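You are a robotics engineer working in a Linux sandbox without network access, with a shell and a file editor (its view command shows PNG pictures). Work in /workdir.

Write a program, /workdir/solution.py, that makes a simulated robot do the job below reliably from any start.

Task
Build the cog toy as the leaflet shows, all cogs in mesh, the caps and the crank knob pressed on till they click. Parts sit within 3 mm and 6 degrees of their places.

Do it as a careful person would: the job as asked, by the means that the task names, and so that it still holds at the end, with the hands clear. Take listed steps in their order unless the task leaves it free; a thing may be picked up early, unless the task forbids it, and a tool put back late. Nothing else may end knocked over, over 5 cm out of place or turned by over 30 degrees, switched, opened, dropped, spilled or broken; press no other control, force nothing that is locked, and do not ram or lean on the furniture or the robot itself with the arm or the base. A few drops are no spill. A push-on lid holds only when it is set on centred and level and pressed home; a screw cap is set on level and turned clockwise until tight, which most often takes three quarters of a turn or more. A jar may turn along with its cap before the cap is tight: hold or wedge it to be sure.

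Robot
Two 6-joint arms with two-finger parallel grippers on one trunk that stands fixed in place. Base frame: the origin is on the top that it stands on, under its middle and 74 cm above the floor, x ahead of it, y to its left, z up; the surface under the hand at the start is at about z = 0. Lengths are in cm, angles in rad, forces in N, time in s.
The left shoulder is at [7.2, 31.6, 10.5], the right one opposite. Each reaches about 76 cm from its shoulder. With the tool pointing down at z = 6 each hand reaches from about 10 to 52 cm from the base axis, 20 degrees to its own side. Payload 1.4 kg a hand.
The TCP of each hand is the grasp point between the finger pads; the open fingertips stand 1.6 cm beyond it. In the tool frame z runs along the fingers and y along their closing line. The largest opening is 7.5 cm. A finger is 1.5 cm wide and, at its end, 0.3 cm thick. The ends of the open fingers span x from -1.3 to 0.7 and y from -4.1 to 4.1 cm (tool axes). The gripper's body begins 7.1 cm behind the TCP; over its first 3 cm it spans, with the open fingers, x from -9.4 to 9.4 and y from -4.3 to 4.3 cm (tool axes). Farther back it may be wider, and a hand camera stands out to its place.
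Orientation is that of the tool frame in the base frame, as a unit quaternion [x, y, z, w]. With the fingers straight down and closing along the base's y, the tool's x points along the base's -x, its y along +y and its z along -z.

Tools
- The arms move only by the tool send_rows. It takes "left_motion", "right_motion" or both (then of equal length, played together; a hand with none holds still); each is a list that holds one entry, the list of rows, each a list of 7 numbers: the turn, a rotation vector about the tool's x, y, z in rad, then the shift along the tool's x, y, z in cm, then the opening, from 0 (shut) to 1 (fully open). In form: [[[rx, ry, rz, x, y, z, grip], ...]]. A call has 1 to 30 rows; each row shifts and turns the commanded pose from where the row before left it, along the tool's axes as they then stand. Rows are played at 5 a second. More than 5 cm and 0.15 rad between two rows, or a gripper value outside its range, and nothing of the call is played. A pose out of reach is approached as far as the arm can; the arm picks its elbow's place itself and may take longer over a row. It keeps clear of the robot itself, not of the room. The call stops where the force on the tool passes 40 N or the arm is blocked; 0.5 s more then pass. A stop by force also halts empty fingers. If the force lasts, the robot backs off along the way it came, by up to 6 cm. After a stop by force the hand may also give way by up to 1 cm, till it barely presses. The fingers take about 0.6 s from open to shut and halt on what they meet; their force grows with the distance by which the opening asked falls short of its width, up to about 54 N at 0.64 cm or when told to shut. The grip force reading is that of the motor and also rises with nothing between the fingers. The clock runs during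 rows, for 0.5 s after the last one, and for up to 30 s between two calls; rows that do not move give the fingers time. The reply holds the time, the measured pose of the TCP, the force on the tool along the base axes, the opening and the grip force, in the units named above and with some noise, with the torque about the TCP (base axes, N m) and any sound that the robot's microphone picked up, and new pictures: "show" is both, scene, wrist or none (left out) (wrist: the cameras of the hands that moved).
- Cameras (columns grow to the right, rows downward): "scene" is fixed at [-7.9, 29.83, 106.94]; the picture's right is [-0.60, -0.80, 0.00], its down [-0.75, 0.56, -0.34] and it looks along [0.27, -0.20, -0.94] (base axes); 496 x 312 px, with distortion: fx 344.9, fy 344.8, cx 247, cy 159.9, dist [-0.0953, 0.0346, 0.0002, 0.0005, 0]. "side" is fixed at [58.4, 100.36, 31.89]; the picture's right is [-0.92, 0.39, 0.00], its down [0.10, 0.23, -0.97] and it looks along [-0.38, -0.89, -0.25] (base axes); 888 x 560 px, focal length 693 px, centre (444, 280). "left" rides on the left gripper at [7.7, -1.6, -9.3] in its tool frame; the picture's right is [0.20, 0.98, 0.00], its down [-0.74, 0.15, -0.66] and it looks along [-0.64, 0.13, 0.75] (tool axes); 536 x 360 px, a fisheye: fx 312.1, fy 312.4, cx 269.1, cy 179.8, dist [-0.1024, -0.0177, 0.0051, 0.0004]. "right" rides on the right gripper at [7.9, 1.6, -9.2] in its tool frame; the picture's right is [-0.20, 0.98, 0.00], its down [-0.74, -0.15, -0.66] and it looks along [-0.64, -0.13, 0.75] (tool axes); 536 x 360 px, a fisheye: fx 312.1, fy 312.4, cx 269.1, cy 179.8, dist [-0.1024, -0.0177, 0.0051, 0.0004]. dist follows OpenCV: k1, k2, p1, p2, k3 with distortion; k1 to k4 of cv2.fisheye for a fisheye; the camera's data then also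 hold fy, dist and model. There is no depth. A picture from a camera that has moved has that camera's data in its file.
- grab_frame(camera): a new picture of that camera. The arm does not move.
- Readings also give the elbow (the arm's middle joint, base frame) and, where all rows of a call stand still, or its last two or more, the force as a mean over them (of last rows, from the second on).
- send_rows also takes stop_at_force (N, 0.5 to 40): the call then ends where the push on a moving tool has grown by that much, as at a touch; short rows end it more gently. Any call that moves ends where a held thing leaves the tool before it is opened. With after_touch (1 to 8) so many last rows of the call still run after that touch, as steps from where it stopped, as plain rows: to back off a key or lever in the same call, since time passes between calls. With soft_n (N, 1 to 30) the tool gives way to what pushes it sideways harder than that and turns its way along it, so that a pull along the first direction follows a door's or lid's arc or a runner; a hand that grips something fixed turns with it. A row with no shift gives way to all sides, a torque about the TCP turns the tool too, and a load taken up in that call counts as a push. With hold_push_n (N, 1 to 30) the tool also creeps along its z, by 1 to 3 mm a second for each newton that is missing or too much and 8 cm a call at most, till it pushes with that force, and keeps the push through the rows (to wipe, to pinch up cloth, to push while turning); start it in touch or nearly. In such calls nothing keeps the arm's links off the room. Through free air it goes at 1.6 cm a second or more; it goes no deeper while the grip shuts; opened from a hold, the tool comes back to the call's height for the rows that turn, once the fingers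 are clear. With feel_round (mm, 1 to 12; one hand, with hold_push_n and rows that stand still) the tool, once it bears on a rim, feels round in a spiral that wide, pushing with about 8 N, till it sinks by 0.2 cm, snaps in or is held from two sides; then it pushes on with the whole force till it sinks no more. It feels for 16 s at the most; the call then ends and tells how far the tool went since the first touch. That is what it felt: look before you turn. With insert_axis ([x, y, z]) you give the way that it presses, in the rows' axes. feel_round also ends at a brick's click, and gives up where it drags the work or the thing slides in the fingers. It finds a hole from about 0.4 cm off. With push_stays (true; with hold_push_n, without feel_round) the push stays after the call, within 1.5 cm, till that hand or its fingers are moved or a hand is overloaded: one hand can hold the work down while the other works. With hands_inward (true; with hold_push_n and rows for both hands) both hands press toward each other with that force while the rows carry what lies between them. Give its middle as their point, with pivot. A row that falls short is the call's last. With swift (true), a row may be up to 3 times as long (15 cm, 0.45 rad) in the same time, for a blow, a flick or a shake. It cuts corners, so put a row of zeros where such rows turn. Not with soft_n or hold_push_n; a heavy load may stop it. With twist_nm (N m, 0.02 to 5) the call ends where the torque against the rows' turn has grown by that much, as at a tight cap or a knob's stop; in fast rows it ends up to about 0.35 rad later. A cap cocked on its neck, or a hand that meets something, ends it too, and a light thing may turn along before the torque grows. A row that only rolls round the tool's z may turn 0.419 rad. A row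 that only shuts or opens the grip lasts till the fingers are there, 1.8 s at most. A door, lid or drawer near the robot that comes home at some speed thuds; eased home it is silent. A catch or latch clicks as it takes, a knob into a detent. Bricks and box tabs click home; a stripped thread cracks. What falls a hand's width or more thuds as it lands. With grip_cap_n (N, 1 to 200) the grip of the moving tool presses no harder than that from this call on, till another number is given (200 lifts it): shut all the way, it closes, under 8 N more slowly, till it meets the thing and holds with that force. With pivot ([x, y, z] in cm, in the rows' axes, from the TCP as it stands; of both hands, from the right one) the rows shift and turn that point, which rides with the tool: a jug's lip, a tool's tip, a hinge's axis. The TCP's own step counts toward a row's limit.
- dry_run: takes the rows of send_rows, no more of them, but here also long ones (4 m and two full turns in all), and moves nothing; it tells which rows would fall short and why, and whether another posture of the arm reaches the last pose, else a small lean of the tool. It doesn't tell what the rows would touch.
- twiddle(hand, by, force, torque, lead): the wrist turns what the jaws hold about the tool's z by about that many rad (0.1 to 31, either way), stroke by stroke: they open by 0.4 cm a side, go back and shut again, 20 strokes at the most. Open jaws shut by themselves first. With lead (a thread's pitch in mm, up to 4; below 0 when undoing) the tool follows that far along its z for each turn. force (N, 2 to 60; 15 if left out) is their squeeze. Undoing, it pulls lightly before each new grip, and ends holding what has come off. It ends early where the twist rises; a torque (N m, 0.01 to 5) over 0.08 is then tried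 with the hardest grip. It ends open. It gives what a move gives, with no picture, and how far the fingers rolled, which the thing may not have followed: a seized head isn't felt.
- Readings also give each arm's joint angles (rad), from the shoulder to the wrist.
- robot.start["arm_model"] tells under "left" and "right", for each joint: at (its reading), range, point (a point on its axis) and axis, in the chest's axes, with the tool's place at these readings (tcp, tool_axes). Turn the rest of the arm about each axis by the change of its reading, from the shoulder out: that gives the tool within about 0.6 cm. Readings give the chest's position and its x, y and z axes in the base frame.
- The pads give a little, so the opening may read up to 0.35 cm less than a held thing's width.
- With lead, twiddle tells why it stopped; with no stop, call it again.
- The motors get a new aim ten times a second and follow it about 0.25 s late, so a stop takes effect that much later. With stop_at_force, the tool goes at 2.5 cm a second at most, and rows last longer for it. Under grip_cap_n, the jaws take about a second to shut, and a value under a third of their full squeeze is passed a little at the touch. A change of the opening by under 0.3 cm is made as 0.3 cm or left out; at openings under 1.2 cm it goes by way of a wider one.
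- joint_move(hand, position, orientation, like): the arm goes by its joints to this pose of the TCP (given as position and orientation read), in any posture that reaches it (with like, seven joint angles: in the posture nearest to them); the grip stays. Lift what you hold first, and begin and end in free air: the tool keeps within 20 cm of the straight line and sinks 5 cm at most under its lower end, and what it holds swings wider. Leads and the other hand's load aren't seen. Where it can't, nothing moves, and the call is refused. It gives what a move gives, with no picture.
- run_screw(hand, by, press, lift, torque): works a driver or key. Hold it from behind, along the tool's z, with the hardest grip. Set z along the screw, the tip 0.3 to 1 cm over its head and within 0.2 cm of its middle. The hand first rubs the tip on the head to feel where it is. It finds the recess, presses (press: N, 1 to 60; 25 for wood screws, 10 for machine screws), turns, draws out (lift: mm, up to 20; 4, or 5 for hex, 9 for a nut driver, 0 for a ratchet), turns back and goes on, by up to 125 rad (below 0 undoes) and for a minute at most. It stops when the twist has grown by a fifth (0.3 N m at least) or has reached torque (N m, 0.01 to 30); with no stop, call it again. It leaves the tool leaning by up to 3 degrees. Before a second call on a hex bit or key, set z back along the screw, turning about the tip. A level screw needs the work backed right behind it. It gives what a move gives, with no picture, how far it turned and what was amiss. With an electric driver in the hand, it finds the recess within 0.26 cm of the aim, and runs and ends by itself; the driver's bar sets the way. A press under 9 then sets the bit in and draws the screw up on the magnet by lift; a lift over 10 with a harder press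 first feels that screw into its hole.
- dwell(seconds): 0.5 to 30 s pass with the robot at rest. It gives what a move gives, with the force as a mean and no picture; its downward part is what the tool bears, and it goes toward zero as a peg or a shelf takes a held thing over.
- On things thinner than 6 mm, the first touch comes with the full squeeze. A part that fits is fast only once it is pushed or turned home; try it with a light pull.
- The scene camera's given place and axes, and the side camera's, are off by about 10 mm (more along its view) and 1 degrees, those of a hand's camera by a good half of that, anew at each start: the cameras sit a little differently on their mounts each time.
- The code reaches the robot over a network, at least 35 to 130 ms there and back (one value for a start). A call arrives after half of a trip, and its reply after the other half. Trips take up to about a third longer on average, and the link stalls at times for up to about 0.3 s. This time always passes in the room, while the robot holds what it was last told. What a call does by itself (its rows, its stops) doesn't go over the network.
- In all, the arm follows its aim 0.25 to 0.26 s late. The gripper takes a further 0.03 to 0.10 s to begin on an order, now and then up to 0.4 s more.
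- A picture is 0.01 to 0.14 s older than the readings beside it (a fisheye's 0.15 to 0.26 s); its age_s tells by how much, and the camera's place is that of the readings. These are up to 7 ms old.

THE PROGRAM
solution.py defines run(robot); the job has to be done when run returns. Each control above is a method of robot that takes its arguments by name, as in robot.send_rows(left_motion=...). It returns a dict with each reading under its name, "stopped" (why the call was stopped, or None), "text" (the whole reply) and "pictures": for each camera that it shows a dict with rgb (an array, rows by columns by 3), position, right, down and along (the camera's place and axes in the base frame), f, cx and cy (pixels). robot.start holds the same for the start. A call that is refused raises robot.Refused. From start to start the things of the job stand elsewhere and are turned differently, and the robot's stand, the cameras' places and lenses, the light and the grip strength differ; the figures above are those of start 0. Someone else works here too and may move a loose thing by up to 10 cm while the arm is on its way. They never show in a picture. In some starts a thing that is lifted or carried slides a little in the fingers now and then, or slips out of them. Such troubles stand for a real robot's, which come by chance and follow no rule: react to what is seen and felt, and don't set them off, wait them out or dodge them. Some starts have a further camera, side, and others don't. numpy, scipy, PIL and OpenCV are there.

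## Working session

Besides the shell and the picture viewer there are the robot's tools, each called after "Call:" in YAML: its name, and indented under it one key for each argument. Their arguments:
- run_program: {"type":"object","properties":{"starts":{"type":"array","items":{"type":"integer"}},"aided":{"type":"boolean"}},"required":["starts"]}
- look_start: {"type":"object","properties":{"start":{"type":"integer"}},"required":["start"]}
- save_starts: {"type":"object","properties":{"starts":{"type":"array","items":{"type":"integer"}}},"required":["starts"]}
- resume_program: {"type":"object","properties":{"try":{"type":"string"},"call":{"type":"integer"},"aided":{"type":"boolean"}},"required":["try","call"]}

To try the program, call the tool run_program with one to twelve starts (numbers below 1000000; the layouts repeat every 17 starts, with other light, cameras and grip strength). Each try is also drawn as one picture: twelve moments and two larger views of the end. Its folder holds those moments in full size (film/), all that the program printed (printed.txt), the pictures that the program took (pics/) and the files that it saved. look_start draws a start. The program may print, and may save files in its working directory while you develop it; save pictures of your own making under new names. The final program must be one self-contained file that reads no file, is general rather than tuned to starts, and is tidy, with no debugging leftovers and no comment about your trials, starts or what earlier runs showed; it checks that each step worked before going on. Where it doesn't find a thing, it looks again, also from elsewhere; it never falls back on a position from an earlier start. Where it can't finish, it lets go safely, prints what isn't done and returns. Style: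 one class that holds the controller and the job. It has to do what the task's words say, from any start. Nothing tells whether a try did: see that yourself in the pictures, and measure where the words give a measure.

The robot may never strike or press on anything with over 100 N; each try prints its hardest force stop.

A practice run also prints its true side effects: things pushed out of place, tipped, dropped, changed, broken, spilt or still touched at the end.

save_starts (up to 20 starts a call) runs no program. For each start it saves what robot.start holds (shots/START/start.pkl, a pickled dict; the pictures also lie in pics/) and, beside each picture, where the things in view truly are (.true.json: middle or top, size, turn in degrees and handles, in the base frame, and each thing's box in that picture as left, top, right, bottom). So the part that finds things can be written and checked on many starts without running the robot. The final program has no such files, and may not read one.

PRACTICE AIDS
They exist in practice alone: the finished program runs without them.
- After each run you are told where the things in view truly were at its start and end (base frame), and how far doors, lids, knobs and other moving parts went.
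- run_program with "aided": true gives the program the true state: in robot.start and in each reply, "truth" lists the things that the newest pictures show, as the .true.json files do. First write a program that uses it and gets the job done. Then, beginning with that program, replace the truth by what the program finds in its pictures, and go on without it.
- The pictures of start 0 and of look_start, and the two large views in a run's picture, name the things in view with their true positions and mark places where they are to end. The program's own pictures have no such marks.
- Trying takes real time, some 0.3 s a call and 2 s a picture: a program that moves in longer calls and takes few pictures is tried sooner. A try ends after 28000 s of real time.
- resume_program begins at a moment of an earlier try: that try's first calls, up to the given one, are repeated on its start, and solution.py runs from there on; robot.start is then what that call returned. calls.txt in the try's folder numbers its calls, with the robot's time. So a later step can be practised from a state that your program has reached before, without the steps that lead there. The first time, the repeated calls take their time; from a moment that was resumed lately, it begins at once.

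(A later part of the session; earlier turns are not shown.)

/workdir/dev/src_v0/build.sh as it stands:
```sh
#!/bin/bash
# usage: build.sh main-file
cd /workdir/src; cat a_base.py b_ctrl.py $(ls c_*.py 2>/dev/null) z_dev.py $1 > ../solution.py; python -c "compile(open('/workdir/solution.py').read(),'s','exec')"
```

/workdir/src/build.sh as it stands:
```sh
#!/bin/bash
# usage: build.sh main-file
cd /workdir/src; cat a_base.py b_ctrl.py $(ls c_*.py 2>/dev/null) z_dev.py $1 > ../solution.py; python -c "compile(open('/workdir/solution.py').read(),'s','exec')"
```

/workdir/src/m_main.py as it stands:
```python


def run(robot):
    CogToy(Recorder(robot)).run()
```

```bash
cd /workdir/src; ./build.sh m_main.py; cd /workdir/dev; cat t_sur.py t_v.py show.py t_p2.py; ls /workdir/runs; ls /workdir/runs/008_start9 | head -30
```

```text
from replay import *
from show import *
import time
load(globals())
def report(job,start,verbose=True):
    T=truth(start);name=lambda t:t['name'].replace('axle ','').replace('crank ','')
    b=[t for t in T if t['name']=='cog board'][0]
    A=[(middle_of(p.kind,p.pose)[:2],t['centre'][:2]) for p in job.parts for t in T if name(t)==p.kind and norm(middle_of(p.kind,p.pose)[:2]-t['centre'][:2])<3.5 and p.looks>1]
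    P,Q=np.array(A).transpose(1,0,2);zp=(P-P.mean(0))@[1,1j];zq=(Q-Q.mean(0))@[1,1j];k=(zp*zq.conj()).sum()/(abs(zq)**2).sum();print('scale',round(abs(k),4),end=' ');k/=abs(k)
    for t in T:
        z=(np.array(t['centre'][:2])-Q.mean(0))@[1,1j]*k+P.mean(0)@[1,1j];t['centre']=np.array([z.real,z.imag]);t['yaw']+=np.angle(k)/DEG
    errs=[]
    print('board err',job.board.pose[:2,3]-b['centre'][:2],round(np.degrees(wrap(heading(job.board.pose)-b['yaw']*DEG)),1),'n',sum(s.mark is job.board for s in job.sightings),'of',len(job.sightings),'leaf',None if job.leaflet is None else (job.leaflet[:2,3],round(heading(job.leaflet)/DEG)))
    print(' stand',job.stand[:3],job.stand[3:]/DEG)
    for h in job.hands:e=job.errors[h.index];print(' ',e[0]/DEG,e[1,:3],e[1,3:]/DEG,e[2]/DEG,e[3]/DEG,job.fingertip_terms(h)[2]*.7)
    z=[(m**2).sum() for c,r,m in job.sighting_terms([s.mark for s in job.sightings])];print(' chi2',np.percentile(z,[25,50,75,95]))
    for p in job.parts:
        c=middle_of(p.kind,p.pose);d=[(norm(c[:2]-t['centre'][:2]),i) for i,t in enumerate(T) if name(t)==p.kind]
        e=c[:2]-T[min(d)[1]]['centre'][:2] if d else None
        if e is not None and norm(e)<1:errs.append(norm(e))
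        if verbose or e is None or norm(e)>1:print('  ',p.kind,posture(p.pose),c[:2],e,round(p.looks,1),round(float(p.votes[0]-np.sort(p.votes)[-2 if p.kind!='yellow cog' else -3]),2),d and round(wrap(heading(p.pose)/DEG-T[min(d)[1]]['yaw'],{'red cog':360,'yellow cog':180,'knob':360}.get(p.kind,360/(KINDS[p.kind].teeth or 3600))),1))
    print(' missing',[(name(t),t['centre']) for t in T if t['name']!='cog board' and not any(p.kind==name(t) and norm(middle_of(p.kind,p.pose)[:2]-t['centre'][:2])<1 for p in job.parts)],len(job.parts),'err',np.median(errs).round(2),np.max(errs).round(2))
if __name__=='__main__':
  ims=[]
  for run in sys.argv[1:]:
    job=CogToy(Replay(run));job.park=lambda h:job.play_rows(h,[],1);t=time.time();views=job.survey();print(run,round(time.time()-t,1),'s')
    report(job,int(run.split('start')[1]),len(sys.argv)==2)
    im=np.dstack([from_above(views,0,'wood'),from_above(views,0,'table'),from_above(views,0,'white')]);im=cv2.resize(np.uint8(im*255),None,fx=2,fy=2)
    if job.leaflet is not None:
        P=apply(job.leaflet,np.array([[0,-18,0],[0,18,0],[16,18,0],[16,-18,0.]]));cv2.polylines(im,[np.int32((P[:,:2]+(0,80))*4)],True,(255,255,255))
    ims.append(im)
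  mont(ims,4)
from replay import *
from show import *
E=list(entries('008_start9'))
ims=[]
for c in sys.argv[1:]:
    r=decode(E[int(c)][2]); ims.append(list(r['pictures'].values())[0]['rgb'])
mont(ims,3)
import numpy as np,cv2,pickle,sys
def mont(ims,cols=3,out='/workdir/v/a.png',sc=1):
    h=max(i.shape[0] for i in ims);w=max(i.shape[1] for i in ims)
    rows=-(-len(ims)//cols);M=np.zeros((rows*h,cols*w,3),np.uint8)
    for k,i in enumerate(ims):M[k//cols*h:k//cols*h+i.shape[0],k%cols*w:k%cols*w+i.shape[1]]=i
    if sc!=1:M=cv2.resize(M,None,fx=sc,fy=sc,interpolation=cv2.INTER_CUBIC if sc>1 else cv2.INTER_AREA)
    cv2.imwrite(out,M[...,::-1])
from t_plan import *
import t_plan
for start,kind in ((0,'short spacer'),(2,'short spacer'),(8,'cap')):
    job,_=make(start,np.random.default_rng(start))
    for p in job.parts:
        if p.kind==kind:
            g=job.heights(without=p);H=job.holds(p,g)
            print(start,p.pose[:2,3],[round(norm(p.pose[:3,3]-h.foot),1) for h in job.hands],[(h.name,len(c),c.min().round(1)) for h,_,c in H])
            if not H:
                for h in job.hands:
                    T=job.grasps(p);q=job.angles_for(h,T);l=job.leeway(h,q);l2=job.leeway(h,job.angles_for(h,raised(T,3.5)));ok=(l>-.1)
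                    if ok.any():
                        r=job.room(h,q[ok],g,3.6);o=np.argsort(-np.minimum(l,l2)[ok])[:5];print(h.name,np.c_[l[ok]/DEG,l2[ok]/DEG,r,slant(T[ok])/DEG,q[ok]/DEG][o])
print(job.hands[0].limits/DEG)
002_start2
003_start2
004_start2
005_start2
007_start22
007_start24
007_start6
007_start9
008_start9
009_start9
010_start9
011_start2
calls.txt
film
film.png
log.txt
pics
printed.txt
replies.pkl
solution.py
```

Call:
run_program:
  starts: [9,3,4]
  aided: true

```text
start 9: the program ran to its end; ended at 480 s after 249 calls; force stops 0; side effects: none; picture: runs/012_start9/film.png
truly, at the start (base frame, cm): cog board middle [27.5, -3.9, 3.7], turned -87.0 degrees; red cog middle [32.7, -39.2, 1.1], turned 104.0 degrees; tall spacer middle [16.7, 33.6, 1.2], turned -10.0 degrees; yellow cog middle [37.9, 39.1, 1.4], turned 72.0 degrees; short spacer middle [4.5, 13.2, 0.5], turned -36.0 degrees; green cog middle [9.9, -13.4, 1.1], turned -93.0 degrees; short spacer middle [16.6, 23.3, 0.5], turned 51.0 degrees; blue cog middle [52.0, 31.0, 1.1], turned 118.0 degrees; short spacer middle [41.8, 4.5, 0.5], turned 29.0 degrees; purple cog middle [36.4, -24.4, 1.1], turned -158.0 degrees; short spacer middle [21.3, -42.8, 0.5], turned -12.0 degrees; axle cap middle [27.3, 16.6, 0.8], turned 179.0 degrees; axle cap middle [34.9, 14.6, 0.8], turned -74.0 degrees; axle cap middle [42.9, -6.9, 0.8], turned -154.0 degrees; axle cap middle [41.0, -15.9, 0.8], turned 56.0 degrees; axle cap middle [11.7, -21.1, 0.8], turned 131.0 degrees
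truly, at the end (base frame, cm): cog board middle [27.5, -3.9, 3.7], turned -87.0 degrees; red cog middle [27.9, 4.9, 5.5], turned -158.0 degrees; tall spacer middle [27.9, 5.0, 3.2], turned -37.0 degrees; yellow cog middle [25.6, -0.7, 4.3], turned 1.0 degrees; short spacer middle [30.4, -4.4, 2.5], turned -154.0 degrees; green cog middle [30.4, -4.3, 4.0], turned -75.0 degrees; short spacer middle [30.6, -13.7, 2.5], turned 114.0 degrees; blue cog middle [27.4, -9.0, 4.0], turned -179.0 degrees; short spacer middle [27.4, -9.0, 2.5], turned 15.0 degrees; purple cog middle [30.6, -13.6, 4.0], turned -141.0 degrees; short spacer middle [25.5, -0.6, 2.5], turned 59.0 degrees; axle cap middle [30.6, -13.7, 5.9], turned -43.0 degrees; axle cap middle [27.9, 5.0, 7.4], turned -41.0 degrees; axle cap middle [27.4, -9.1, 5.9], turned 147.0 degrees; axle cap middle [25.6, -0.7, 6.4], turned 89.0 degrees; axle cap middle [30.4, -4.3, 5.9], turned 180.0 degrees
trouble: the short spacer can not be put on as it is held
trouble: a pose is out of reach
trouble: left hand out of reach, approached as far as the arm can
trouble: no hand can take the knob
trouble: no hand can take the knob
trouble: no hand can take the knob
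trouble: no hand can take the knob
Stopped because no hand can take the knob. Not put on: knob at axle 1.

start 3: the program ran to its end; ended at 1375 s after 449 calls; force stops 0; side effects: none; picture: runs/012_start3/film.png
truly, at the start (base frame, cm): cog board middle [28.8, 19.7, 3.7], turned -88.0 degrees; red cog middle [18.7, -3.3, 1.1], turned -100.0 degrees; tall spacer middle [19.6, 48.5, 1.2], turned 132.0 degrees; yellow cog middle [44.8, 30.1, 1.4], turned 127.0 degrees; short spacer middle [36.7, 58.8, 0.5], turned 144.0 degrees; green cog middle [12.6, -16.7, 1.1], turned 49.0 degrees; short spacer middle [37.5, 52.6, 0.5], turned 180.0 degrees; blue cog middle [8.0, 44.8, 1.1], turned -14.0 degrees; short spacer middle [39.4, -0.2, 0.5], turned 115.0 degrees; purple cog middle [51.3, -11.3, 1.1], turned -170.0 degrees; short spacer middle [12.8, 18.2, 0.5], turned -161.0 degrees; axle cap middle [44.9, 40.5, 0.8], turned 120.0 degrees; axle cap middle [8.8, 55.1, 0.8], turned -174.0 degrees; axle cap middle [25.8, 52.1, 0.8], turned 178.0 degrees; axle cap middle [29.4, -7.7, 0.8], turned -26.0 degrees; axle cap middle [40.9, 9.8, 0.8], turned 137.0 degrees
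truly, at the end (base frame, cm): cog board middle [28.8, 19.7, 3.7], turned -88.0 degrees; red cog middle [29.2, 28.6, 5.5], turned -58.0 degrees; tall spacer middle [29.3, 28.5, 3.2], turned 70.0 degrees; yellow cog middle [26.8, 23.0, 4.3], turned -162.0 degrees; short spacer middle [31.7, 9.9, 2.5], turned -6.0 degrees; green cog middle [31.7, 19.2, 4.0], turned 54.0 degrees; short spacer middle [31.7, 19.2, 2.5], turned 122.0 degrees; blue cog middle [28.5, 14.5, 4.0], turned -142.0 degrees; short spacer middle [28.6, 14.5, 2.5], turned 25.0 degrees; purple cog middle [31.8, 9.9, 4.0], turned -143.0 degrees; axle cap middle [28.6, 14.5, 5.9], turned 19.0 degrees; axle cap middle [29.3, 28.6, 7.4], turned 111.0 degrees; axle cap middle [26.9, 23.0, 6.4], turned 120.0 degrees; axle cap middle [31.7, 9.9, 5.9], turned -115.0 degrees; axle cap middle [31.7, 19.2, 5.9], turned 78.0 degrees; crank knob middle [22.7, 45.4, 2.0], turned 36.0 degrees
trouble: left hand out of reach, approached as far as the arm can
trouble: left hand out of reach, approached as far as the arm can
trouble: the knob does not go on
trouble: the knob does not go on
trouble: the knob does not go on
trouble: the knob does not go on
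Stopped because the knob does not go on. Not put on: knob at axle 1.

start 4: the program ran to its end; ended at 496 s after 250 calls; force stops 0; side effects: brick dog was pushed out of place; picture: runs/012_start4/film.png
truly, at the start (base frame, cm): cog board middle [29.9, -13.5, 3.7], turned -90.0 degrees; red cog middle [14.3, -17.0, 1.1], turned -83.0 degrees; tall spacer middle [38.7, 14.7, 1.2], turned -175.0 degrees; yellow cog middle [34.6, 29.7, 1.4], turned -29.0 degrees; short spacer middle [40.1, 10.0, 0.5], turned -73.0 degrees; green cog middle [25.0, -52.8, 1.1], turned 26.0 degrees; short spacer middle [35.7, 5.4, 0.5], turned -39.0 degrees; blue cog middle [25.5, 14.6, 1.1], turned -29.0 degrees; short spacer middle [34.7, -33.4, 0.5], turned 160.0 degrees; purple cog middle [18.8, -36.3, 1.1], turned 144.0 degrees; short spacer middle [53.7, -43.0, 0.5], turned 63.0 degrees; axle cap middle [44.1, 15.0, 0.8], turned -173.0 degrees; axle cap middle [18.0, -2.5, 0.8], turned -49.0 degrees; axle cap middle [17.8, 22.9, 0.8], turned -82.0 degrees; axle cap middle [34.7, -37.6, 0.8], turned 63.0 degrees; axle cap middle [46.3, -30.1, 0.8], turned 99.0 degrees
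truly, at the end (base frame, cm): cog board middle [29.9, -13.5, 3.7], turned -90.0 degrees; red cog middle [30.7, -4.7, 5.5], turned -16.0 degrees; tall spacer middle [30.6, -4.7, 3.2], turned 166.0 degrees; yellow cog middle [28.1, -10.2, 4.3], turned -109.0 degrees; short spacer middle [32.6, -23.4, 2.5], turned -115.0 degrees; green cog middle [32.8, -14.2, 4.0], turned 111.0 degrees; short spacer middle [32.8, -14.2, 2.5], turned -159.0 degrees; blue cog middle [29.6, -18.7, 4.0], turned 174.0 degrees; short spacer middle [28.1, -10.2, 2.5], turned 173.0 degrees; purple cog middle [32.5, -23.4, 4.0], turned -138.0 degrees; short spacer middle [29.6, -18.7, 2.5], turned -10.0 degrees; axle cap middle [45.1, 24.2, 0.8], turned 177.0 degrees; axle cap middle [30.6, -4.7, 7.4], turned -167.0 degrees; axle cap middle [29.6, -18.7, 5.9], turned 145.0 degrees; axle cap middle [32.8, -14.1, 5.9], turned 104.0 degrees; axle cap middle [28.1, -10.2, 6.4], turned 174.0 degrees
trouble: the fingers missed the cap
trouble: no hand can take the cap
trouble: no hand can take the cap
trouble: no hand can take the cap
trouble: no hand can take the cap
Stopped because no hand can take the cap. Not put on: cap at axle 5, knob at axle 1.
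```

```bash
cd /workdir/runs/012_start9; wc -l log.txt; cut -c1-230 log.txt | head -150
```

```text
431 log.txt
0 travel left [12.84 48.8  14.  ] way 3 rows 22 10.34 1.2
1 travel left [23.32 40.01 14.  ] way 1 rows 6 11.81 1.2
2 travel left [25.7  33.48 14.  ] way 1 rows 4 11.28 1.2
3 travel left [24.79 23.17 14.  ] way 1 rows 5 11.15 1.2
4 travel left [26.78 18.01 14.  ] way 1 rows 2 11.28 1.2
5 travel left [21.43 11.62 14.  ] way 1 rows 4 11.28 1.2
6 travel left [21.32 17.15 14.  ] way 1 rows 17 12.4 1.2
7 travel left [21.32 17.15 14.  ] way 1 rows 5 12.31 1.2
8 travel left [26.78 18.01 14.  ] way 1 rows 6 12.37 1.2
9 travel left [25.7  33.48 14.  ] way 1 rows 7 11.28 1.2
10 travel left [21.32 42.87 14.  ] way 1 rows 4 11.35 1.2
11 travel right [ 12.84 -48.78  14.  ] way 3 rows 22 10.38 1.2
12 travel right [ 23.32 -39.99  14.  ] way 1 rows 6 11.81 1.2
13 travel right [ 25.7  -33.46  14.  ] way 1 rows 4 11.28 1.2
14 travel right [ 24.79 -23.15  14.  ] way 1 rows 5 11.17 1.2
15 travel right [ 26.78 -17.99  14.  ] way 1 rows 2 11.27 1.2
16 travel right [ 21.43 -11.6   14.  ] way 1 rows 4 11.31 1.2
17 travel right [ 21.32 -17.13  14.  ] way 1 rows 17 12.26 1.2
18 travel right [ 21.32 -17.13  14.  ] way 1 rows 5 12.4 1.2
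19 travel right [ 26.78 -17.99  14.  ] way 1 rows 6 12.4 1.2
20 travel right [ 25.7  -33.46  14.  ] way 1 rows 7 11.28 1.2
21 travel right [ 21.32 -42.85  14.  ] way 1 rows 4 11.44 1.2
22 leaflet 2.367417097091675 [54. -5.] -0.0
22   new tall spacer [18.07 33.11  1.25] upright 0.75 False
22   new yellow cog [39.53 38.28  1.41] upright 0.81 False
22   new blue cog [53.52 29.8   1.16] upright 0.92 False
22   new short spacer [42.8   3.68  0.42] upright 0.96 False
22   new cap [36.2  13.91  0.73] upright 1.0 False
22   new short spacer [18.12 23.02  0.55] upright 0.92 False
22   new cap [28.66 16.16  0.74] upright 1.0 False
22   new cap [43.86 -7.85  0.72] upright 1.0 False
22   new cap [ 41.65 -16.82   0.72] upright 1.0 False
22   new short spacer [ 5.78 13.25  0.5 ] upright 0.87 False
22   new green cog [ 10.45 -13.38   1.12] upright 0.88 False
22   new short spacer [ 20.91 -42.96   0.52] upright 0.9 False
22   new knob [ 42.15 -35.12   0.81] lying 1.0 False
22   new red cog [ 32.5  -39.81   1.1 ] upright 0.87 False
22   new purple cog [ 36.65 -25.2    1.1 ] upright 0.95 False
22   new cap [ 12.   -21.32   0.73] upright 0.97 False
22 survey [('tall spacer', 'upright', [18.1, 33.0], 3.6), ('yellow cog', 'upright', [39.5, 38.1], 2.3), ('blue cog', 'upright', [53.5, 29.8], 5.4), ('short spacer', 'upright', [42.7, 3.6], 5.7), ('cap', 'upright', [36.1, 13.8], 8.
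22 == short spacer 1 free (array([ 20.97, -43.  ,   0.  ]), 'upright', np.float64(0.1)) right board tilts 0 0
22 travel right [ 21.02 -43.06   5.22] way 1 rows 12 3.62 1.2
23   hover (np.float32(0.88), 73, array([-0.26,  0.17,  0.2 , -0.  , -0.  , -0.  ]), array([0.02, 0.03, 0.07])) [ 4. -4.]
24   glide [-0.43 -0.05 -2.64] miss [-0.07 -0.07 -0.08] [-0.09  0.06 -0.26] F [1.1, 0.2, 1.5]
25   glide [ 0.07  0.07 -0.72] miss [-0.11 -0.04 -0.07] [ 0.2   0.18 -0.27] F [-0.5, -0.3, -0.4]
26   gripped 1.92
27   glide [0.  0.  3.5] miss [-0.12  0.08 -0.24] [0.19 0.15 0.07] F [-0.1, -0.7, -0.6]
27 == short spacer 1 held (array([ 20.59, -42.86,   3.44]), 'upright', np.float64(0.1)) right board tilts 0 0
27 travel right [26.41 -1.18  9.85] way 1 rows 15 1.65 1.2
29   glide [-0.28 -0.02 -0.8 ] miss [-0.02 -0.07  0.06] [-0.28  0.12 -0.21] F [0.3, 0.6, -0.1]
29   held [(np.float32(0.79), 42, array([-0.11, -0.04, -0.  ,  0.  , -0.01,  0.  ])), (np.float32(0.75), 43, array([-0.2 , -0.05,  0.1 ,  0.  , -0.04,  0.  ]))]
29   board 0.94 327 [ 0.18 -0.18 -0.05 -0.    0.   -0.  ] [0.01 0.01 0.01]
30   glide [ 0.13 -0.12 -0.5 ] miss [-0.1   0.1   0.07] [-0.06 -0.4   0.17] F [-0.9, 0.9, 0.3]
31   glide [ 0.1  -0.1  -0.37] miss [-0.09 -0.09 -0.03] [0.08 0.45 0.22] F [-0.4, -0.1, 0.2]
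32   glide [0.09 0.09 0.  ] miss [-0.08 -0.04 -0.05] [0.11 0.34 0.22] F [-1.2, -1.4, 0.0]
33   glide [ 0.    0.   -1.32] miss [-0.02  0.03  0.17] [ 0.11  0.03 -0.1 ] F [-0.7, 0.1, 0.9]
34   glide [ 0.    0.   -0.87] miss [ 0.01 -0.04 -0.08] [ 0.11  0.03 -0.06] F [-0.2, 0.4, 1.0]
36   glide [0.   0.   3.48] miss [-0.05 -0.04 -0.62] [-0.58  0.44 -0.  ] F [-0.6, -0.3, -0.4]
36   board 0.89 378 [ 0.07 -0.09  0.03 -0.    0.    0.  ] [0.01 0.01 0.02]
36   check (np.float32(0.55), 60, array([-0.02,  0.04,  0.11, -0.  ,  0.  ,  0.  ]))
36 == short spacer 2 free (array([ 5.8 , 13.07,  0.  ]), 'upright', np.float64(0.3)) right board tilts 0 0
36 travel right [ 5.73 13.11  5.22] way 2 rows 17 3.22 1.2
37   hover (np.float32(0.83), 72, array([ 0.18,  0.2 ,  0.2 ,  0.  ,  0.  , -0.  ]), array([0.03, 0.03, 0.07])) [ 4. -4.]
38   glide [-0.22  0.09 -2.96] miss [0.06 0.11 0.16] [ 0.31 -0.04  0.04] F [-0.2, -0.4, 0.1]
39   glide [-0.06 -0.11 -0.96] miss [-0.01 -0.13 -0.06] [-0.06 -0.05  0.03] F [-0.3, 1.0, 0.2]
40   gripped 1.96
41   glide [0.  0.  3.5] miss [-0.05 -0.15 -0.86] [-0.73 -0.03  0.1 ] F [0.5, -0.4, -1.5]
41 == short spacer 2 held (array([ 5.81, 12.99,  2.79]), 'upright', np.float64(0.1)) right board tilts 1 0
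41 travel right [31.18 -4.93  9.31] way 2 rows 18 1.61 1.2
43   glide [ 0.1  -0.09 -0.78] miss [-0.13  0.11  0.24] [ 0.17  0.18 -0.39] F [0.3, 0.4, -0.7]
43   held [(np.float32(0.63), 45, array([-0.2 , -0.03, -0.01,  0.  ,  0.01, -0.  ])), (np.float32(0.64), 42, array([-0.53, -0.02, -0.22, -0.  ,  0.02,  0.  ]))]
43   board 0.88 376 [-0.01 -0.04 -0.01 -0.    0.    0.  ] [0.01 0.01 0.01]
44   glide [-0.07 -0.24 -0.67] miss [-0.13  0.02 -0.2 ] [0.02 0.25 0.05] F [2.5, 1.2, 0.2]
45   glide [ 0.13 -0.02 -0.1 ] miss [ 0.01 -0.07  0.08] [-0.08  0.22 -0.13] F [-0.2, 0.0, 0.1]
46   glide [ 0.    0.   -1.48] miss [0.01 0.06 0.4 ] [0.47 0.01 0.01] F [-0.7, 0.8, 0.3]
47   glide [ 0.   0.  -1.1] miss [ 0.02 -0.02 -0.11] [-0.    0.   -0.05] F [-0.7, -0.2, 0.8]
49   glide [0.   0.   3.51] miss [-0.01 -0.02 -0.65] [-0.2   0.31  0.11] F [-0.4, -0.4, 0.0]
49   board 0.84 431 [ 0.01 -0.03 -0.   -0.    0.    0.  ] [0.01 0.01 0.01]
49   check (np.float32(0.7), 58, array([ 0.  , -0.  ,  0.16, -0.  ,  0.  , -0.  ]))
49 == short spacer 3 free (array([42.71,  3.57,  0.  ]), 'upright', np.float64(0.8)) left board tilts 10 10
49 travel right [ 19.44 -43.43  14.  ] way 1 rows 15 1.36 1.2
50 travel left [42.61  3.63  5.32] way 1 rows 15 3.62 1.2
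51   hover (np.float32(0.69), 73, array([ 0.54,  0.34,  0.22, -0.  , -0.  ,  0.  ]), array([0.06, 0.02, 0.07])) [ 6. -6.]
52   glide [ 1.15  0.5  -2.39] miss [ 0.09 -0.23  0.24] [-0.39 -0.25  0.14] F [1.2, 0.1, 0.8]
53   glide [-0.09  0.23 -1.04] miss [-0.1  -0.05  0.08] [-0.11 -0.09 -0.09] F [0.9, -1.9, 1.4]
54   gripped 1.92
55   glide [0.  0.  3.5] miss [-0.11  0.13 -0.9 ] [0.72 0.78 0.03] F [0.2, -0.1, -0.8]
55 == short spacer 3 held (array([43.05,  4.05,  2.56]), 'upright', np.float64(0.7)) left board tilts 9 10
55 travel left [27.95 -9.43  9.59] way 1 rows 6 1.38 1.2
57   glide [-0.29 -0.2  -0.82] miss [0.13 0.06 0.62] [-0.14 -0.3   0.04] F [-0.1, 0.4, 0.3]
57   held [(np.float32(0.76), 48, array([-0.05, -0.05, -0.02, -0.  , -0.03, -0.  ])), (np.float32(0.81), 48, array([-0.18, -0.03,  0.11, -0.  , -0.07, -0.  ]))]
57   board 0.86 332 [ 0.56 -0.03  0.04  0.01  0.    0.  ] [0.01 0.01 0.02]
57 TROUBLE the short spacer can not be put on as it is held
57 == short spacer 3 held (array([28.16, -9.6 ,  7.65]), 'upright', np.float64(1.2)) left board tilts 10 8
57 travel left [27.98 -9.44  9.57] way 1 rows 3 1.6 1.2
59   glide [ 0.51  0.19 -0.46] miss [0.04 0.07 0.18] [0.1  0.11 0.03] F [-0.5, 0.1, -0.2]
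59   held [(np.float32(0.82), 47, array([-0.05,  0.01,  0.01, -0.  , -0.02,  0.  ])), (np.float32(0.84), 47, array([-0.12,  0.02,  0.09, -0.  , -0.03,  0.  ]))]
59   board 0.8 358 [0.58 0.   0.05 0.01 0.   0.01] [0.01 0.01 0.02]
60   glide [ 0.56 -0.08 -0.55] miss [ 0.12  0.07 -0.3 ] [ 0.14 -0.33  0.69] F [-1.6, 3.1, -1.0]
61   glide [-0.12 -0.07  0.  ] miss [ 0.12 -0.02  0.07] [ 0.13  0.01 -0.08] F [-1.9, 3.2, -0.6]
62   glide [-0.12  0.02 -0.07] miss [ 0.12 -0.02 -0.09] [0.13 0.01 0.09] F [2.0, -2.0, 1.2]
63   glide [-0.12  0.02  0.  ] miss [-0.04  0.03 -0.22] [0.32 0.18 0.07] F [0.9, -1.5, 0.9]
64   glide [ 0.    0.   -1.09] miss [-0.05 -0.06  0.03] [-0.31 -0.12 -0.03] F [0.5, -0.8, 0.0]
65   glide [ 0.    0.   -0.73] miss [0.06 0.02 0.1 ] [ 0.04  0.11 -0.  ] F [1.5, -2.1, -0.8]
66 TROUBLE a pose is out of reach
66 == short spacer 4 free (array([17.92, 22.85,  0.  ]), 'upright', np.float64(2.1)) left board tilts 12 12
66 travel left [18.19 22.68  5.31] way 2 rows 12 1.51 1.2
67   hover (np.float32(0.84), 73, array([-0.13,  0.04,  0.2 , -0.  , -0.  ,  0.  ]), array([0.03, 0.01, 0.07])) [ 4. -4.]
68   glide [-0.38 -0.1  -2.32] miss [-0.02 -0.08  0.52] [-0.23 -0.15  0.03] F [0.5, -0.1, 0.5]
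69   REPLY {'left hand out of reach, approached as far as the arm can': "row 1 (row 1: the arm would meet the robot's body; short by 0.6 cm and 0.0 rad)"} opening 3.62
69   glide [ 0.02  0.08 -1.32] miss [-0.02 -0.07  1.32] [-0.22 -0.15  0.03] F [1.8, -0.7, 1.4]
69 TROUBLE left hand out of reach, approached as far as the arm can
69 == short spacer 4 free (array([17.84, 22.84,  0.17]), 'upright', np.float64(2.1)) left board tilts 12 12
69 travel left [18.15 22.83  5.48] way 1 rows 5 1.45 1.2
70   hover (np.float32(0.88), 73, array([-0.09, -0.11,  0.07,  0.  , -0.  , -0.  ]), array([0.03, 0.01, 0.07])) [ 5. -5.]
71   glide [ 0.09 -0.19 -2.06] miss [-0.   -0.02  0.24] [-0.17 -0.25  0.15] F [-0.3, 0.6, 0.0]
72   glide [ 0.    0.02 -1.04] miss [ 0.09 -0.07  0.05] [-0.23 -0.    0.17] F [1.4, 0.2, 0.1]
73   gripped 1.96
74   glide [0.  0.  3.5] miss [-0.28  0.1  -0.26] [0.16 0.57 0.05] F [-0.2, 0.3, 0.0]
74 == short spacer 4 held (array([17.49, 22.75,  3.46]), 'upright', np.float64(2.0)) left board tilts 12 12
74 travel left [ 31.31 -14.02   9.55] way 2 rows 13 1.4 1.2
76   glide [-0.55 -0.04 -1.27] miss [-0.05 -0.02 -0.66] [ 0.6   0.3  -0.13] F [0.7, -0.6, 0.1]
76   held [(np.float32(0.79), 47, array([ 0.03, -0.09,  0.01, -0.01, -0.03,  0.  ])), (np.float32(0.85), 48, array([-0.08, -0.08,  0.1 , -0.01, -0.08,  0.  ]))]
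76   board 0.76 280 [ 0.25 -0.14 -0.11  0.   -0.    0.  ] [0.01 0.01 0.02]
77   glide [0.25 0.03 0.13] miss [-0.26 -0.16 -0.2 ] [ 0.23 -0.15  0.09] F [-0.8, 1.9, -1.3]
78   glide [ 0.26  0.16 -0.1 ] miss [-0.13  0.01  0.03] [0.1  0.18 0.3 ] F [0.1, -0.3, 0.5]
79   glide [ 0.13 -0.01 -0.03] miss [-0.04  0.04  0.13] [-0.01  0.06 -0.07] F [-2.5, 2.7, -0.2]
80   glide [ 0.    0.   -1.53] miss [ 0.11 -0.12  0.49] [-0.56 -0.18 -0.15] F [-0.4, -0.8, 0.4]
81   glide [ 0.   0.  -1.2] miss [-0.03 -0.06  0.21] [-0.04 -0.14  0.12] F [-0.9, -0.1, 0.0]
83   glide [0.   0.   3.19] miss [-0.08  0.23 -0.67] [0.45 0.39 0.2 ] F [-1.3, -0.7, -0.9]
83   board 0.76 302 [ 0.25 -0.09 -0.06  0.   -0.    0.01] [0.01 0.01 0.03]
83   check (np.float32(0.71), 58, array([ 0.01, -0.06,  0.08,  0.  , -0.  ,  0.  ]))
83 == tall spacer 0 free (array([18.1 , 32.98,  0.  ]), 'upright', np.float64(0.5)) left board tilts 0 0
83 travel left [18.14 33.05  6.1 ] way 1 rows 18 2.47 1.2
84   hover (np.float32(0.82), 73, array([ 0.04, -0.15, -0.04,  0.  , -0.  , -0.  ]), array([0.02, 0.04, 0.07])) [ 4. -4.]
85   glide [-0.4  -0.   -2.69] miss [-0.18  0.02 -0.03] [ 0.06  0.07 -0.07] F [-0.2, -0.5, 0.6]
86   glide [ 0.18 -0.02 -0.77] miss [ 0.01  0.06 -0.  ] [ 0.22  0.03 -0.06] F [-0.4, -0.5, 0.4]
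87   gripped 1.96
88   glide [0.  0.  3.5] miss [-0.07 -0.06 -0.2 ] [-0.15  0.01 -0.07] F [-1.0, -0.3, -1.2]
88 == tall spacer 0 held (array([18.03, 32.79,  3.27]), 'upright', np.float64(0.5)) left board tilts 0 0
88 travel left [29.    4.36 11.75] way 1 rows 11 1.66 1.2
90   glide [ 0.05 -0.14 -0.55] miss [0.05 0.08 0.11] [0.54 0.46 0.3 ] F [0.1, -0.5, 0.6]
90   held [(np.float32(0.73), 44, array([-0.19, -0.02,  0.08,  0.01, -0.01, -0.  ])), (np.float32(0.74), 47, array([-0.23, -0.02,  0.07, -0.01, -0.05,  0.  ]))]
90   board 0.84 271 [-0.03 -0.04 -0.07  0.    0.    0.  ] [0.01 0.01 0.03]
91   glide [-0.22 -0.2  -0.51] miss [ 0.17 -0.03 -0.04] [-0.25 -0.48 -0.2 ] F [-0.8, 0.4, 0.9]
92   glide [-0.17  0.03 -0.26] miss [0.02 0.06 0.08] [ 0.14 -0.16 -0.21] F [-0.1, -0.9, 0.6]
93   glide [ 0.    0.   -1.48] miss [-0.04 -0.07  0.08] [-0.31  0.28  0.1 ] F [0.0, 0.0, 0.0]
94   glide [ 0.    0.   -2.28] miss [-0.   -0.05  0.17] [-0.17 -0.27  0.15] F [1.0, -0.2, 0.2]
96   glide [0.   0.   4.73] miss [-0.05  0.07 -0.46] [ 0.45  0.56 -0.03] F [0.3, 0.3, -0.6]
96   board 0.85 351 [-0.05  0.02 -0.1   0.    0.    0.  ] [0.02 0.01 0.03]
```

View /workdir/runs/012_start9/film.png

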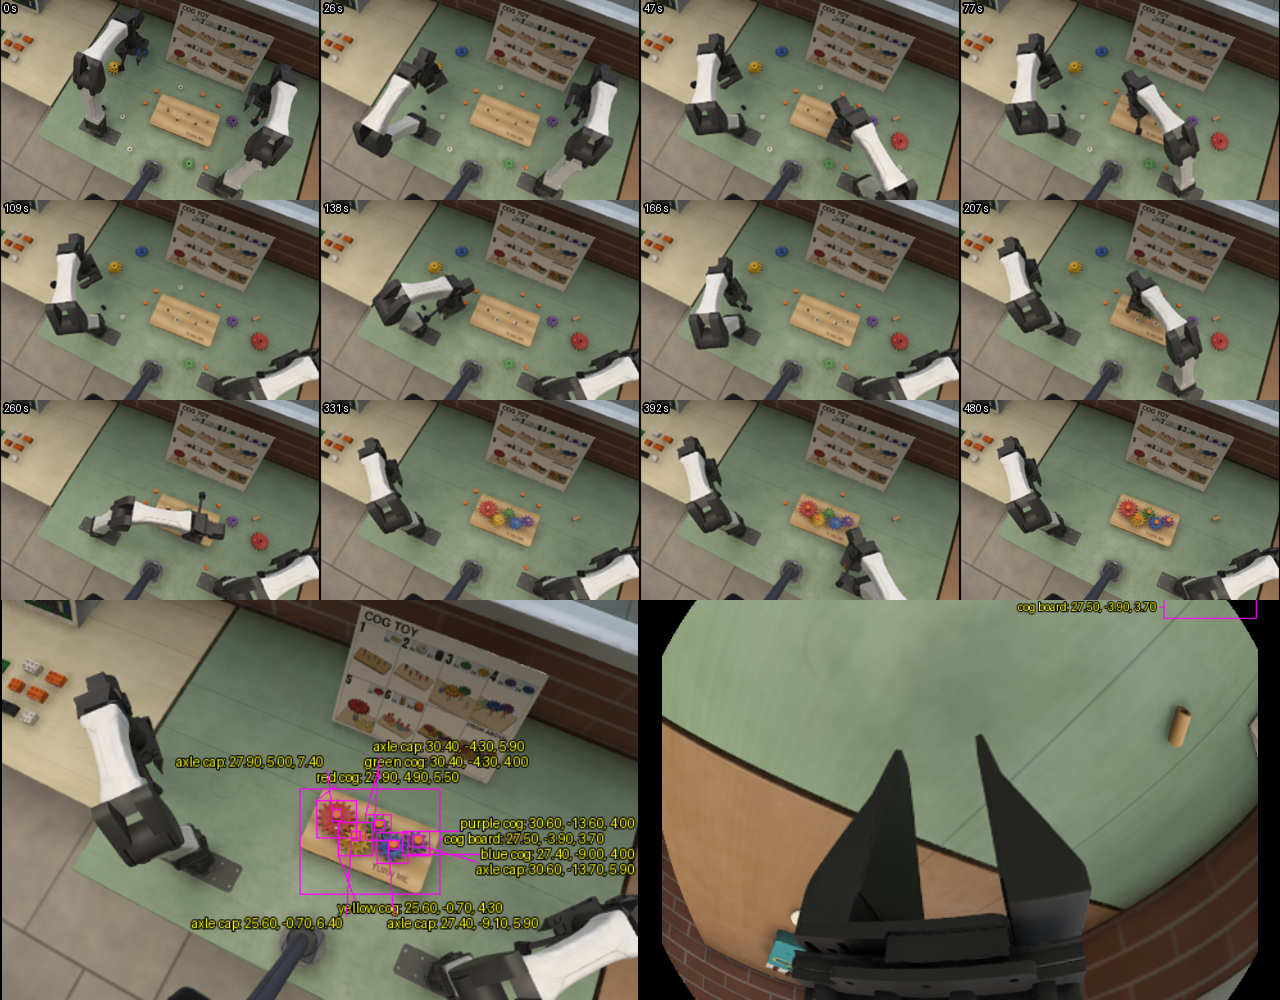

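```bash
cd /workdir/runs/012_start9; cut -c1-200 log.txt | sed -n '151,431p' | grep -v "glide\|travel" | sed 's/np.float..//g; s/array//g'
```

```text
96   check ((0.85), 61, ([-0.01, -0.01,  0.06,  0.  , -0.  , -0.  ]))
96 == green cog 2 free (([ 10.46, -13.54,   0.  ]), 'upright', (0.2)) right board tilts 0 0
98   hover ((0.77), 159, ([ 0.11,  0.12,  0.01,  0.  , -0.  , -0.  ]), ([0.02, 0.02, 0.06])) [0. 0.]
101   gripped 2.46
102 == green cog 2 held (([ 10.52, -13.56,   3.22]), 'upright', (0.2)) right board tilts 1 0
104   held [((0.76), 118, ([ 0.06, -0.14, -0.06,  0.01,  0.  ,  0.  ])), ((0.76), 118, ([ 0.08, -0.13, -0.09,  0.01,  0.01,  0.  ]))]
104   board 0.78 261 [ 0.01  0.1  -0.04  0.    0.    0.  ] [0.01 0.02 0.03]
110     green cog turned 0.3 0.76 152
110   board 0.78 398 [ 0.    0.12  0.01 -0.    0.   -0.  ] [0.01 0.02 0.03]
110   check ((0.73), 151, ([ 0.03, -0.01,  0.05,  0.  , -0.  , -0.  ]))
110 == yellow cog 1 free (([39.47, 38.15,  0.  ]), 'upright', (0.5)) left board tilts 10 10
112   hover ((0.89), 210, ([ 0.16, -0.03,  0.07,  0.  , -0.  , -0.01]), ([0.02, 0.02, 0.04])) [2.79 1.29]
115   gripped 4.72
116 == yellow cog 1 held (([39.48, 38.16,  3.  ]), 'upright', (0.4)) left board tilts 9 10
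118   held [((0.83), 168, ([-0.22, -0.01,  0.06, -0.01,  0.  , -0.  ])), ((0.76), 159, ([-0.2 , -0.01,  0.08, -0.01,  0.02, -0.  ]))]
118   board 0.85 284 [ 0.29 -0.06 -0.01  0.    0.    0.  ] [0.01 0.01 0.02]
125     yellow cog turned -1.4 0.88 208
125     green cog turned -0.2 0.74 126
125   board 0.79 625 [ 0.17 -0.15  0.08  0.    0.    0.01] [0.02 0.01 0.02]
125   check ((0.88), 208, ([-0.01, -0.01,  0.03, -0.  , -0.  , -0.  ]))
125 == blue cog 3 free (([53.48, 29.81,  0.  ]), 'upright', (1.9)) left board tilts 12 12
126   hover ((0.81), 173, ([-0.04, -0.26, -0.03, -0.  ,  0.  , -0.01]), ([0.01, 0.02, 0.06])) [0. 0.]
129   gripped 2.4
130 == blue cog 3 held (([53.25, 29.47,  2.32]), 'upright', (1.3)) left board tilts 12 12
133   held [((0.75), 134, ([-0.01,  0.09, -0.05,  0.01, -0.03,  0.  ])), ((0.78), 134, ([ 0.01,  0.08, -0.11,  0.  , -0.04,  0.  ]))]
133     yellow cog turned -0.2 0.91 210
133     green cog turned -0.0 0.75 154
133   board 0.8 696 [ 0.1  -0.17  0.02  0.    0.    0.  ] [0.01 0.01 0.02]
140     yellow cog turned 0.0 0.9 209
140     blue cog turned -2.7 0.77 159
140     green cog turned -0.4 0.64 151
140   board 0.8 867 [ 0.1  -0.21  0.03  0.    0.    0.  ] [0.01 0.01 0.02]
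140   check ((0.78), 157, ([ 0.01,  0.  , -0.02, -0.  ,  0.  , -0.  ]))
140 == purple cog 4 free (([ 36.66, -25.24,   0.  ]), 'upright', (0.1)) right board tilts 0 0
142   hover ((0.79), 159, ([-0.23, -0.18,  0.04, -0.  , -0.  , -0.  ]), ([0.03, 0.01, 0.06])) [0. 0.]
145   gripped 2.46
146 == purple cog 4 held (([ 36.35, -25.51,   3.06]), 'upright', (0.1)) right board tilts 1 0
148   held [((0.77), 117, ([ 0.02, -0.06, -0.01,  0.  , -0.  ,  0.  ])), ((0.79), 117, ([ 0.02, -0.05, -0.02,  0.  , -0.01,  0.  ]))]
148     yellow cog turned -0.1 0.96 194
148     blue cog turned 0.2 0.82 171
148     green cog turned 0.5 0.83 144
148   board 0.86 778 [-0.1   0.04 -0.03 -0.   -0.    0.  ] [0.01 0.02 0.02]
155     yellow cog turned -0.0 0.96 196
155     blue cog turned 0.0 0.77 169
155     green cog turned -0.1 0.82 143
155     purple cog turned 0.1 0.76 149
155   board 0.83 918 [-0.09  0.08 -0.04  0.   -0.    0.  ] [0.01 0.01 0.02]
155   check ((0.76), 149, ([-0.02,  0.02,  0.03, -0.  , -0.  ,  0.  ]))
155 == red cog 0 free (([ 32.52, -39.8 ,   0.  ]), 'upright', (0.6)) right board tilts 10 10
156   hover ((0.8), 244, ([-0.21, -0.13,  0.  , -0.  ,  0.  , -0.  ]), ([0.02, 0.02, 0.04])) [ 1.36 -0.66]
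159   gripped 2.46
160 == red cog 0 held (([ 32.1 , -39.94,   2.98]), 'upright', (0.5)) right board tilts 9 10
162   held [((0.79), 202, ([-0.04, -0.13, -0.01, -0.  ,  0.  , -0.  ])), ((0.7), 199, ([-0.05, -0.13,  0.02, -0.01,  0.01, -0.  ]))]
162     yellow cog turned 0.2 0.85 61
162     green cog turned -0.1 0.82 68
162   board 0.83 214 [ 0.3  -0.01 -0.07  0.    0.   -0.  ] [0.02 0.01 0.03]
170     green cog turned 0.4 0.84 56
170     red cog turned 0.2 0.79 238
170   board 0.8 435 [ 0.22  0.01 -0.03  0.    0.    0.  ] [0.02 0.02 0.03]
170   check ((0.78), 237, ([-0.01, -0.02,  0.03, -0.  , -0.  ,  0.  ]))
170 == cap 0 free (([36.12, 13.81,  0.  ]), 'upright', (0.4)) left board tilts 0 0
172   hover ((0.87), 38, ([ 0.12, -0.27, -0.03, -0.  ,  0.  , -0.  ]), ([0.05, 0.01, 0.09])) [ 1.21 -1.21]
175   gripped 1.96
176 == cap 0 held (([36.09, 13.51,  2.9 ]), 'upright', (0.4)) left board tilts 0 0
178   held [((0.95), 19, ([-0.02, -0.04,  0.1 , -0.  ,  0.  ,  0.  ])), ((0.95), 19, ([-0.1 , -0.02,  0.28, -0.  ,  0.09,  0.  ]))]
178     yellow cog turned 0.0 0.85 130
178     blue cog turned 0.1 0.87 129
178     green cog turned -0.1 0.86 146
178     red cog turned 0.1 0.71 205
178     purple cog turned 0.1 0.9 130
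178   board 0.81 906 [-0.03 -0.03 -0.09  0.    0.    0.  ] [0.02 0.01 0.02]
182   REPLY {'stopped': 'stopped in row 5 (left hand): it sank and bears again, or is held from two sides; the commanded pose is now the measured one', 'the left tool went since the first touch': [0.0
183   pressed 16 [ 0.02 -0.03 -0.03]
185     yellow cog turned -0.0 0.83 128
185     blue cog turned 0.0 0.86 122
185     green cog turned -0.0 0.85 145
185     red cog turned 0.0 0.73 207
185     purple cog turned 0.1 0.92 131
185   board 0.8 945 [ 0.01 -0.03 -0.08  0.    0.    0.  ] [0.02 0.01 0.02]
185   check ((0.97), 38, ([-0.  ,  0.01,  0.04, -0.  , -0.  , -0.  ]))
185 == cap 1 free (([ 41.5 , -16.76,   0.  ]), 'upright', (0.2)) right board tilts 0 0
187   hover ((0.97), 38, ([-0.08, -0.26, -0.01, -0.  ,  0.  , -0.  ]), ([0.04, 0.01, 0.09])) [ 0.87 -0.87]
190   gripped 1.98
191 == cap 1 held (([ 41.33, -17.27,   3.07]), 'upright', (0.1)) right board tilts 1 0
193   held [((0.65), 17, ([-0.  , -0.08,  0.02, -0.  , -0.  , -0.  ])), ((0.6), 20, ([ 0.08,  0.03,  0.13,  0.  ,  0.09, -0.  ]))]
193     yellow cog turned -0.0 0.88 162
193     blue cog turned 0.1 0.8 173
193     green cog turned -0.0 0.86 142
193     red cog turned -0.1 0.81 124
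193     purple cog turned -0.1 0.94 138
193   board 0.84 903 [ 0.18  0.01 -0.01  0.   -0.   -0.  ] [0.02 0.01 0.02]
197   REPLY {'stopped': 'stopped in row 5 (right hand): it sank and bears again, or is held from two sides; the commanded pose is now the measured one', 'the right tool went since the first touch': [-
198   pressed 16 [-0.09  0.14  0.06]
200     yellow cog turned 0.0 0.87 164
200     blue cog turned 0.0 0.83 172
200     green cog turned 0.0 0.84 141
200     red cog turned 0.1 0.81 132
200     purple cog turned 0.0 0.91 138
200   board 0.82 956 [ 0.09  0.04  0.01  0.   -0.    0.  ] [0.02 0.01 0.02]
200   check ((0.92), 38, ([-0.01,  0.03,  0.04, -0.  , -0.  ,  0.  ]))
200 == cap 2 free (([ 12.  , -21.26,   0.  ]), 'upright', (0.2)) right board tilts 0 0
201   hover ((0.97), 38, ([-0.04, -0.  , -0.03,  0.  ,  0.  , -0.  ]), ([0.04, 0.02, 0.09])) [ 0.57 -0.57]
204   gripped 1.96
205 == cap 2 held (([ 11.81, -21.38,   3.21]), 'upright', (0.1)) right board tilts 0 0
207   held [((0.95), 19, ([ 0.02, -0.1 , -0.01, -0.  ,  0.  , -0.  ])), ((0.94), 17, ([ 0.08, -0.06, -0.31, -0.  , -0.23,  0.  ]))]
207     yellow cog turned 0.0 0.92 175
207     blue cog turned 0.0 0.82 103
207     green cog turned 0.0 0.71 113
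207     red cog turned 0.0 0.82 192
207     purple cog turned -0.2 0.78 125
207   board 0.79 895 [ 0.05  0.03  0.    0.    0.   -0.  ] [0.01 0.01 0.02]
212   REPLY {'stopped': 'stopped in row 5 (right hand): it sank and bears again, or is held from two sides; the commanded pose is now the measured one', 'the right tool went since the first touch': [0
213   pressed 16 [ 0.01 -0.1   0.16]
215     yellow cog turned -0.0 0.9 175
215     blue cog turned -0.2 0.81 100
215     green cog turned 0.0 0.77 112
215     red cog turned 0.1 0.87 175
215     purple cog turned -0.0 0.8 123
215   board 0.77 918 [ 0.09 -0.07  0.01  0.    0.   -0.  ] [0.01 0.01 0.02]
215   check ((0.89), 38, ([ 0.01, -0.  , -0.02,  0.  ,  0.  , -0.  ]))
215 == cap 3 free (([43.64, -7.81,  0.  ]), 'upright', (0.3)) right board tilts 0 0
216   hover ((1.0), 38, ([ 0.01, -0.03, -0.  , -0.  , -0.  ,  0.  ]), ([0.01, 0.04, 0.09])) [ 0.69 -0.69]
219   gripped 1.96
220 == cap 3 held (([43.53, -7.92,  2.84]), 'upright', (0.0)) right board tilts 1 0
222   held [((0.94), 17, ([ 0.08, -0.09, -0.05, -0.  ,  0.  ,  0.  ])), ((0.94), 17, ([ 0.13, -0.08, -0.15, -0.  , -0.02,  0.  ]))]
222     yellow cog turned -0.1 0.9 156
222     blue cog turned 0.1 0.74 136
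222     green cog turned -0.0 0.96 51
222     red cog turned 0.0 0.85 129
222     purple cog turned 0.2 0.84 149
222   board 0.8 764 [-0.01  0.1  -0.02  0.    0.    0.  ] [0.02 0.01 0.02]
228   REPLY {'stopped': 'stopped in row 5 (right hand): it sank and bears again, or is held from two sides; the commanded pose is now the measured one', 'the right tool went since the first touch': [0
229   pressed 16 [-0.03 -0.    0.09]
231     yellow cog turned -0.0 0.91 149
231     blue cog turned -0.0 0.82 141
231     green cog turned 0.1 0.81 63
231     red cog turned 0.1 0.87 127
231     purple cog turned -0.1 0.82 148
231   board 0.81 842 [-0.02  0.09  0.02  0.    0.    0.  ] [0.02 0.01 0.02]
231   check ((0.97), 38, ([-0.02, -0.  ,  0.04,  0.  ,  0.  , -0.  ]))
231 == cap 4 free (([28.47, 15.99,  0.  ]), 'upright', (1.5)) right board tilts 12 12
232   hover ((0.95), 38, ([ 0.25,  0.14, -0.02,  0.  , -0.  , -0.  ]), ([0.03, 0.02, 0.09])) [ 1.33 -1.33]
235   gripped 1.98
236 == cap 4 held (([28.7 , 16.19,  3.35]), 'upright', (0.8)) right board tilts 12 12
239   held [((1.0), 16, ([-0.18, -0.01, -0.05, -0.  , -0.  ,  0.  ])), ((1.0), 16, ([-0.17, -0.01, -0.08,  0.  , -0.02,  0.  ]))]
239     blue cog turned -0.5 0.65 75
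239     green cog turned 0.1 0.83 59
239     purple cog turned -0.0 0.72 117
239   board 0.73 342 [-0.24  0.03 -0.11 -0.    0.   -0.  ] [0.01 0.01 0.04]
244   REPLY {'stopped': 'stopped in row 5 (right hand): it sank and bears again, or is held from two sides; the commanded pose is now the measured one', 'the right tool went since the first touch': [-
245   pressed 16 [-0.05  0.08  0.06]
247     blue cog turned 1.0 0.71 83
247     green cog turned 0.6 0.82 65
247     purple cog turned 0.1 0.73 114
247   board 0.77 402 [-0.28  0.03 -0.1  -0.01  0.   -0.  ] [0.01 0.01 0.03]
247   check ((0.92), 38, ([ 0.01,  0.  ,  0.03, -0.  , -0.  ,  0.  ]))
247 TROUBLE no hand can take the knob
248 TROUBLE no hand can take the knob
248 TROUBLE no hand can take the knob
248 TROUBLE no hand can take the knob
```

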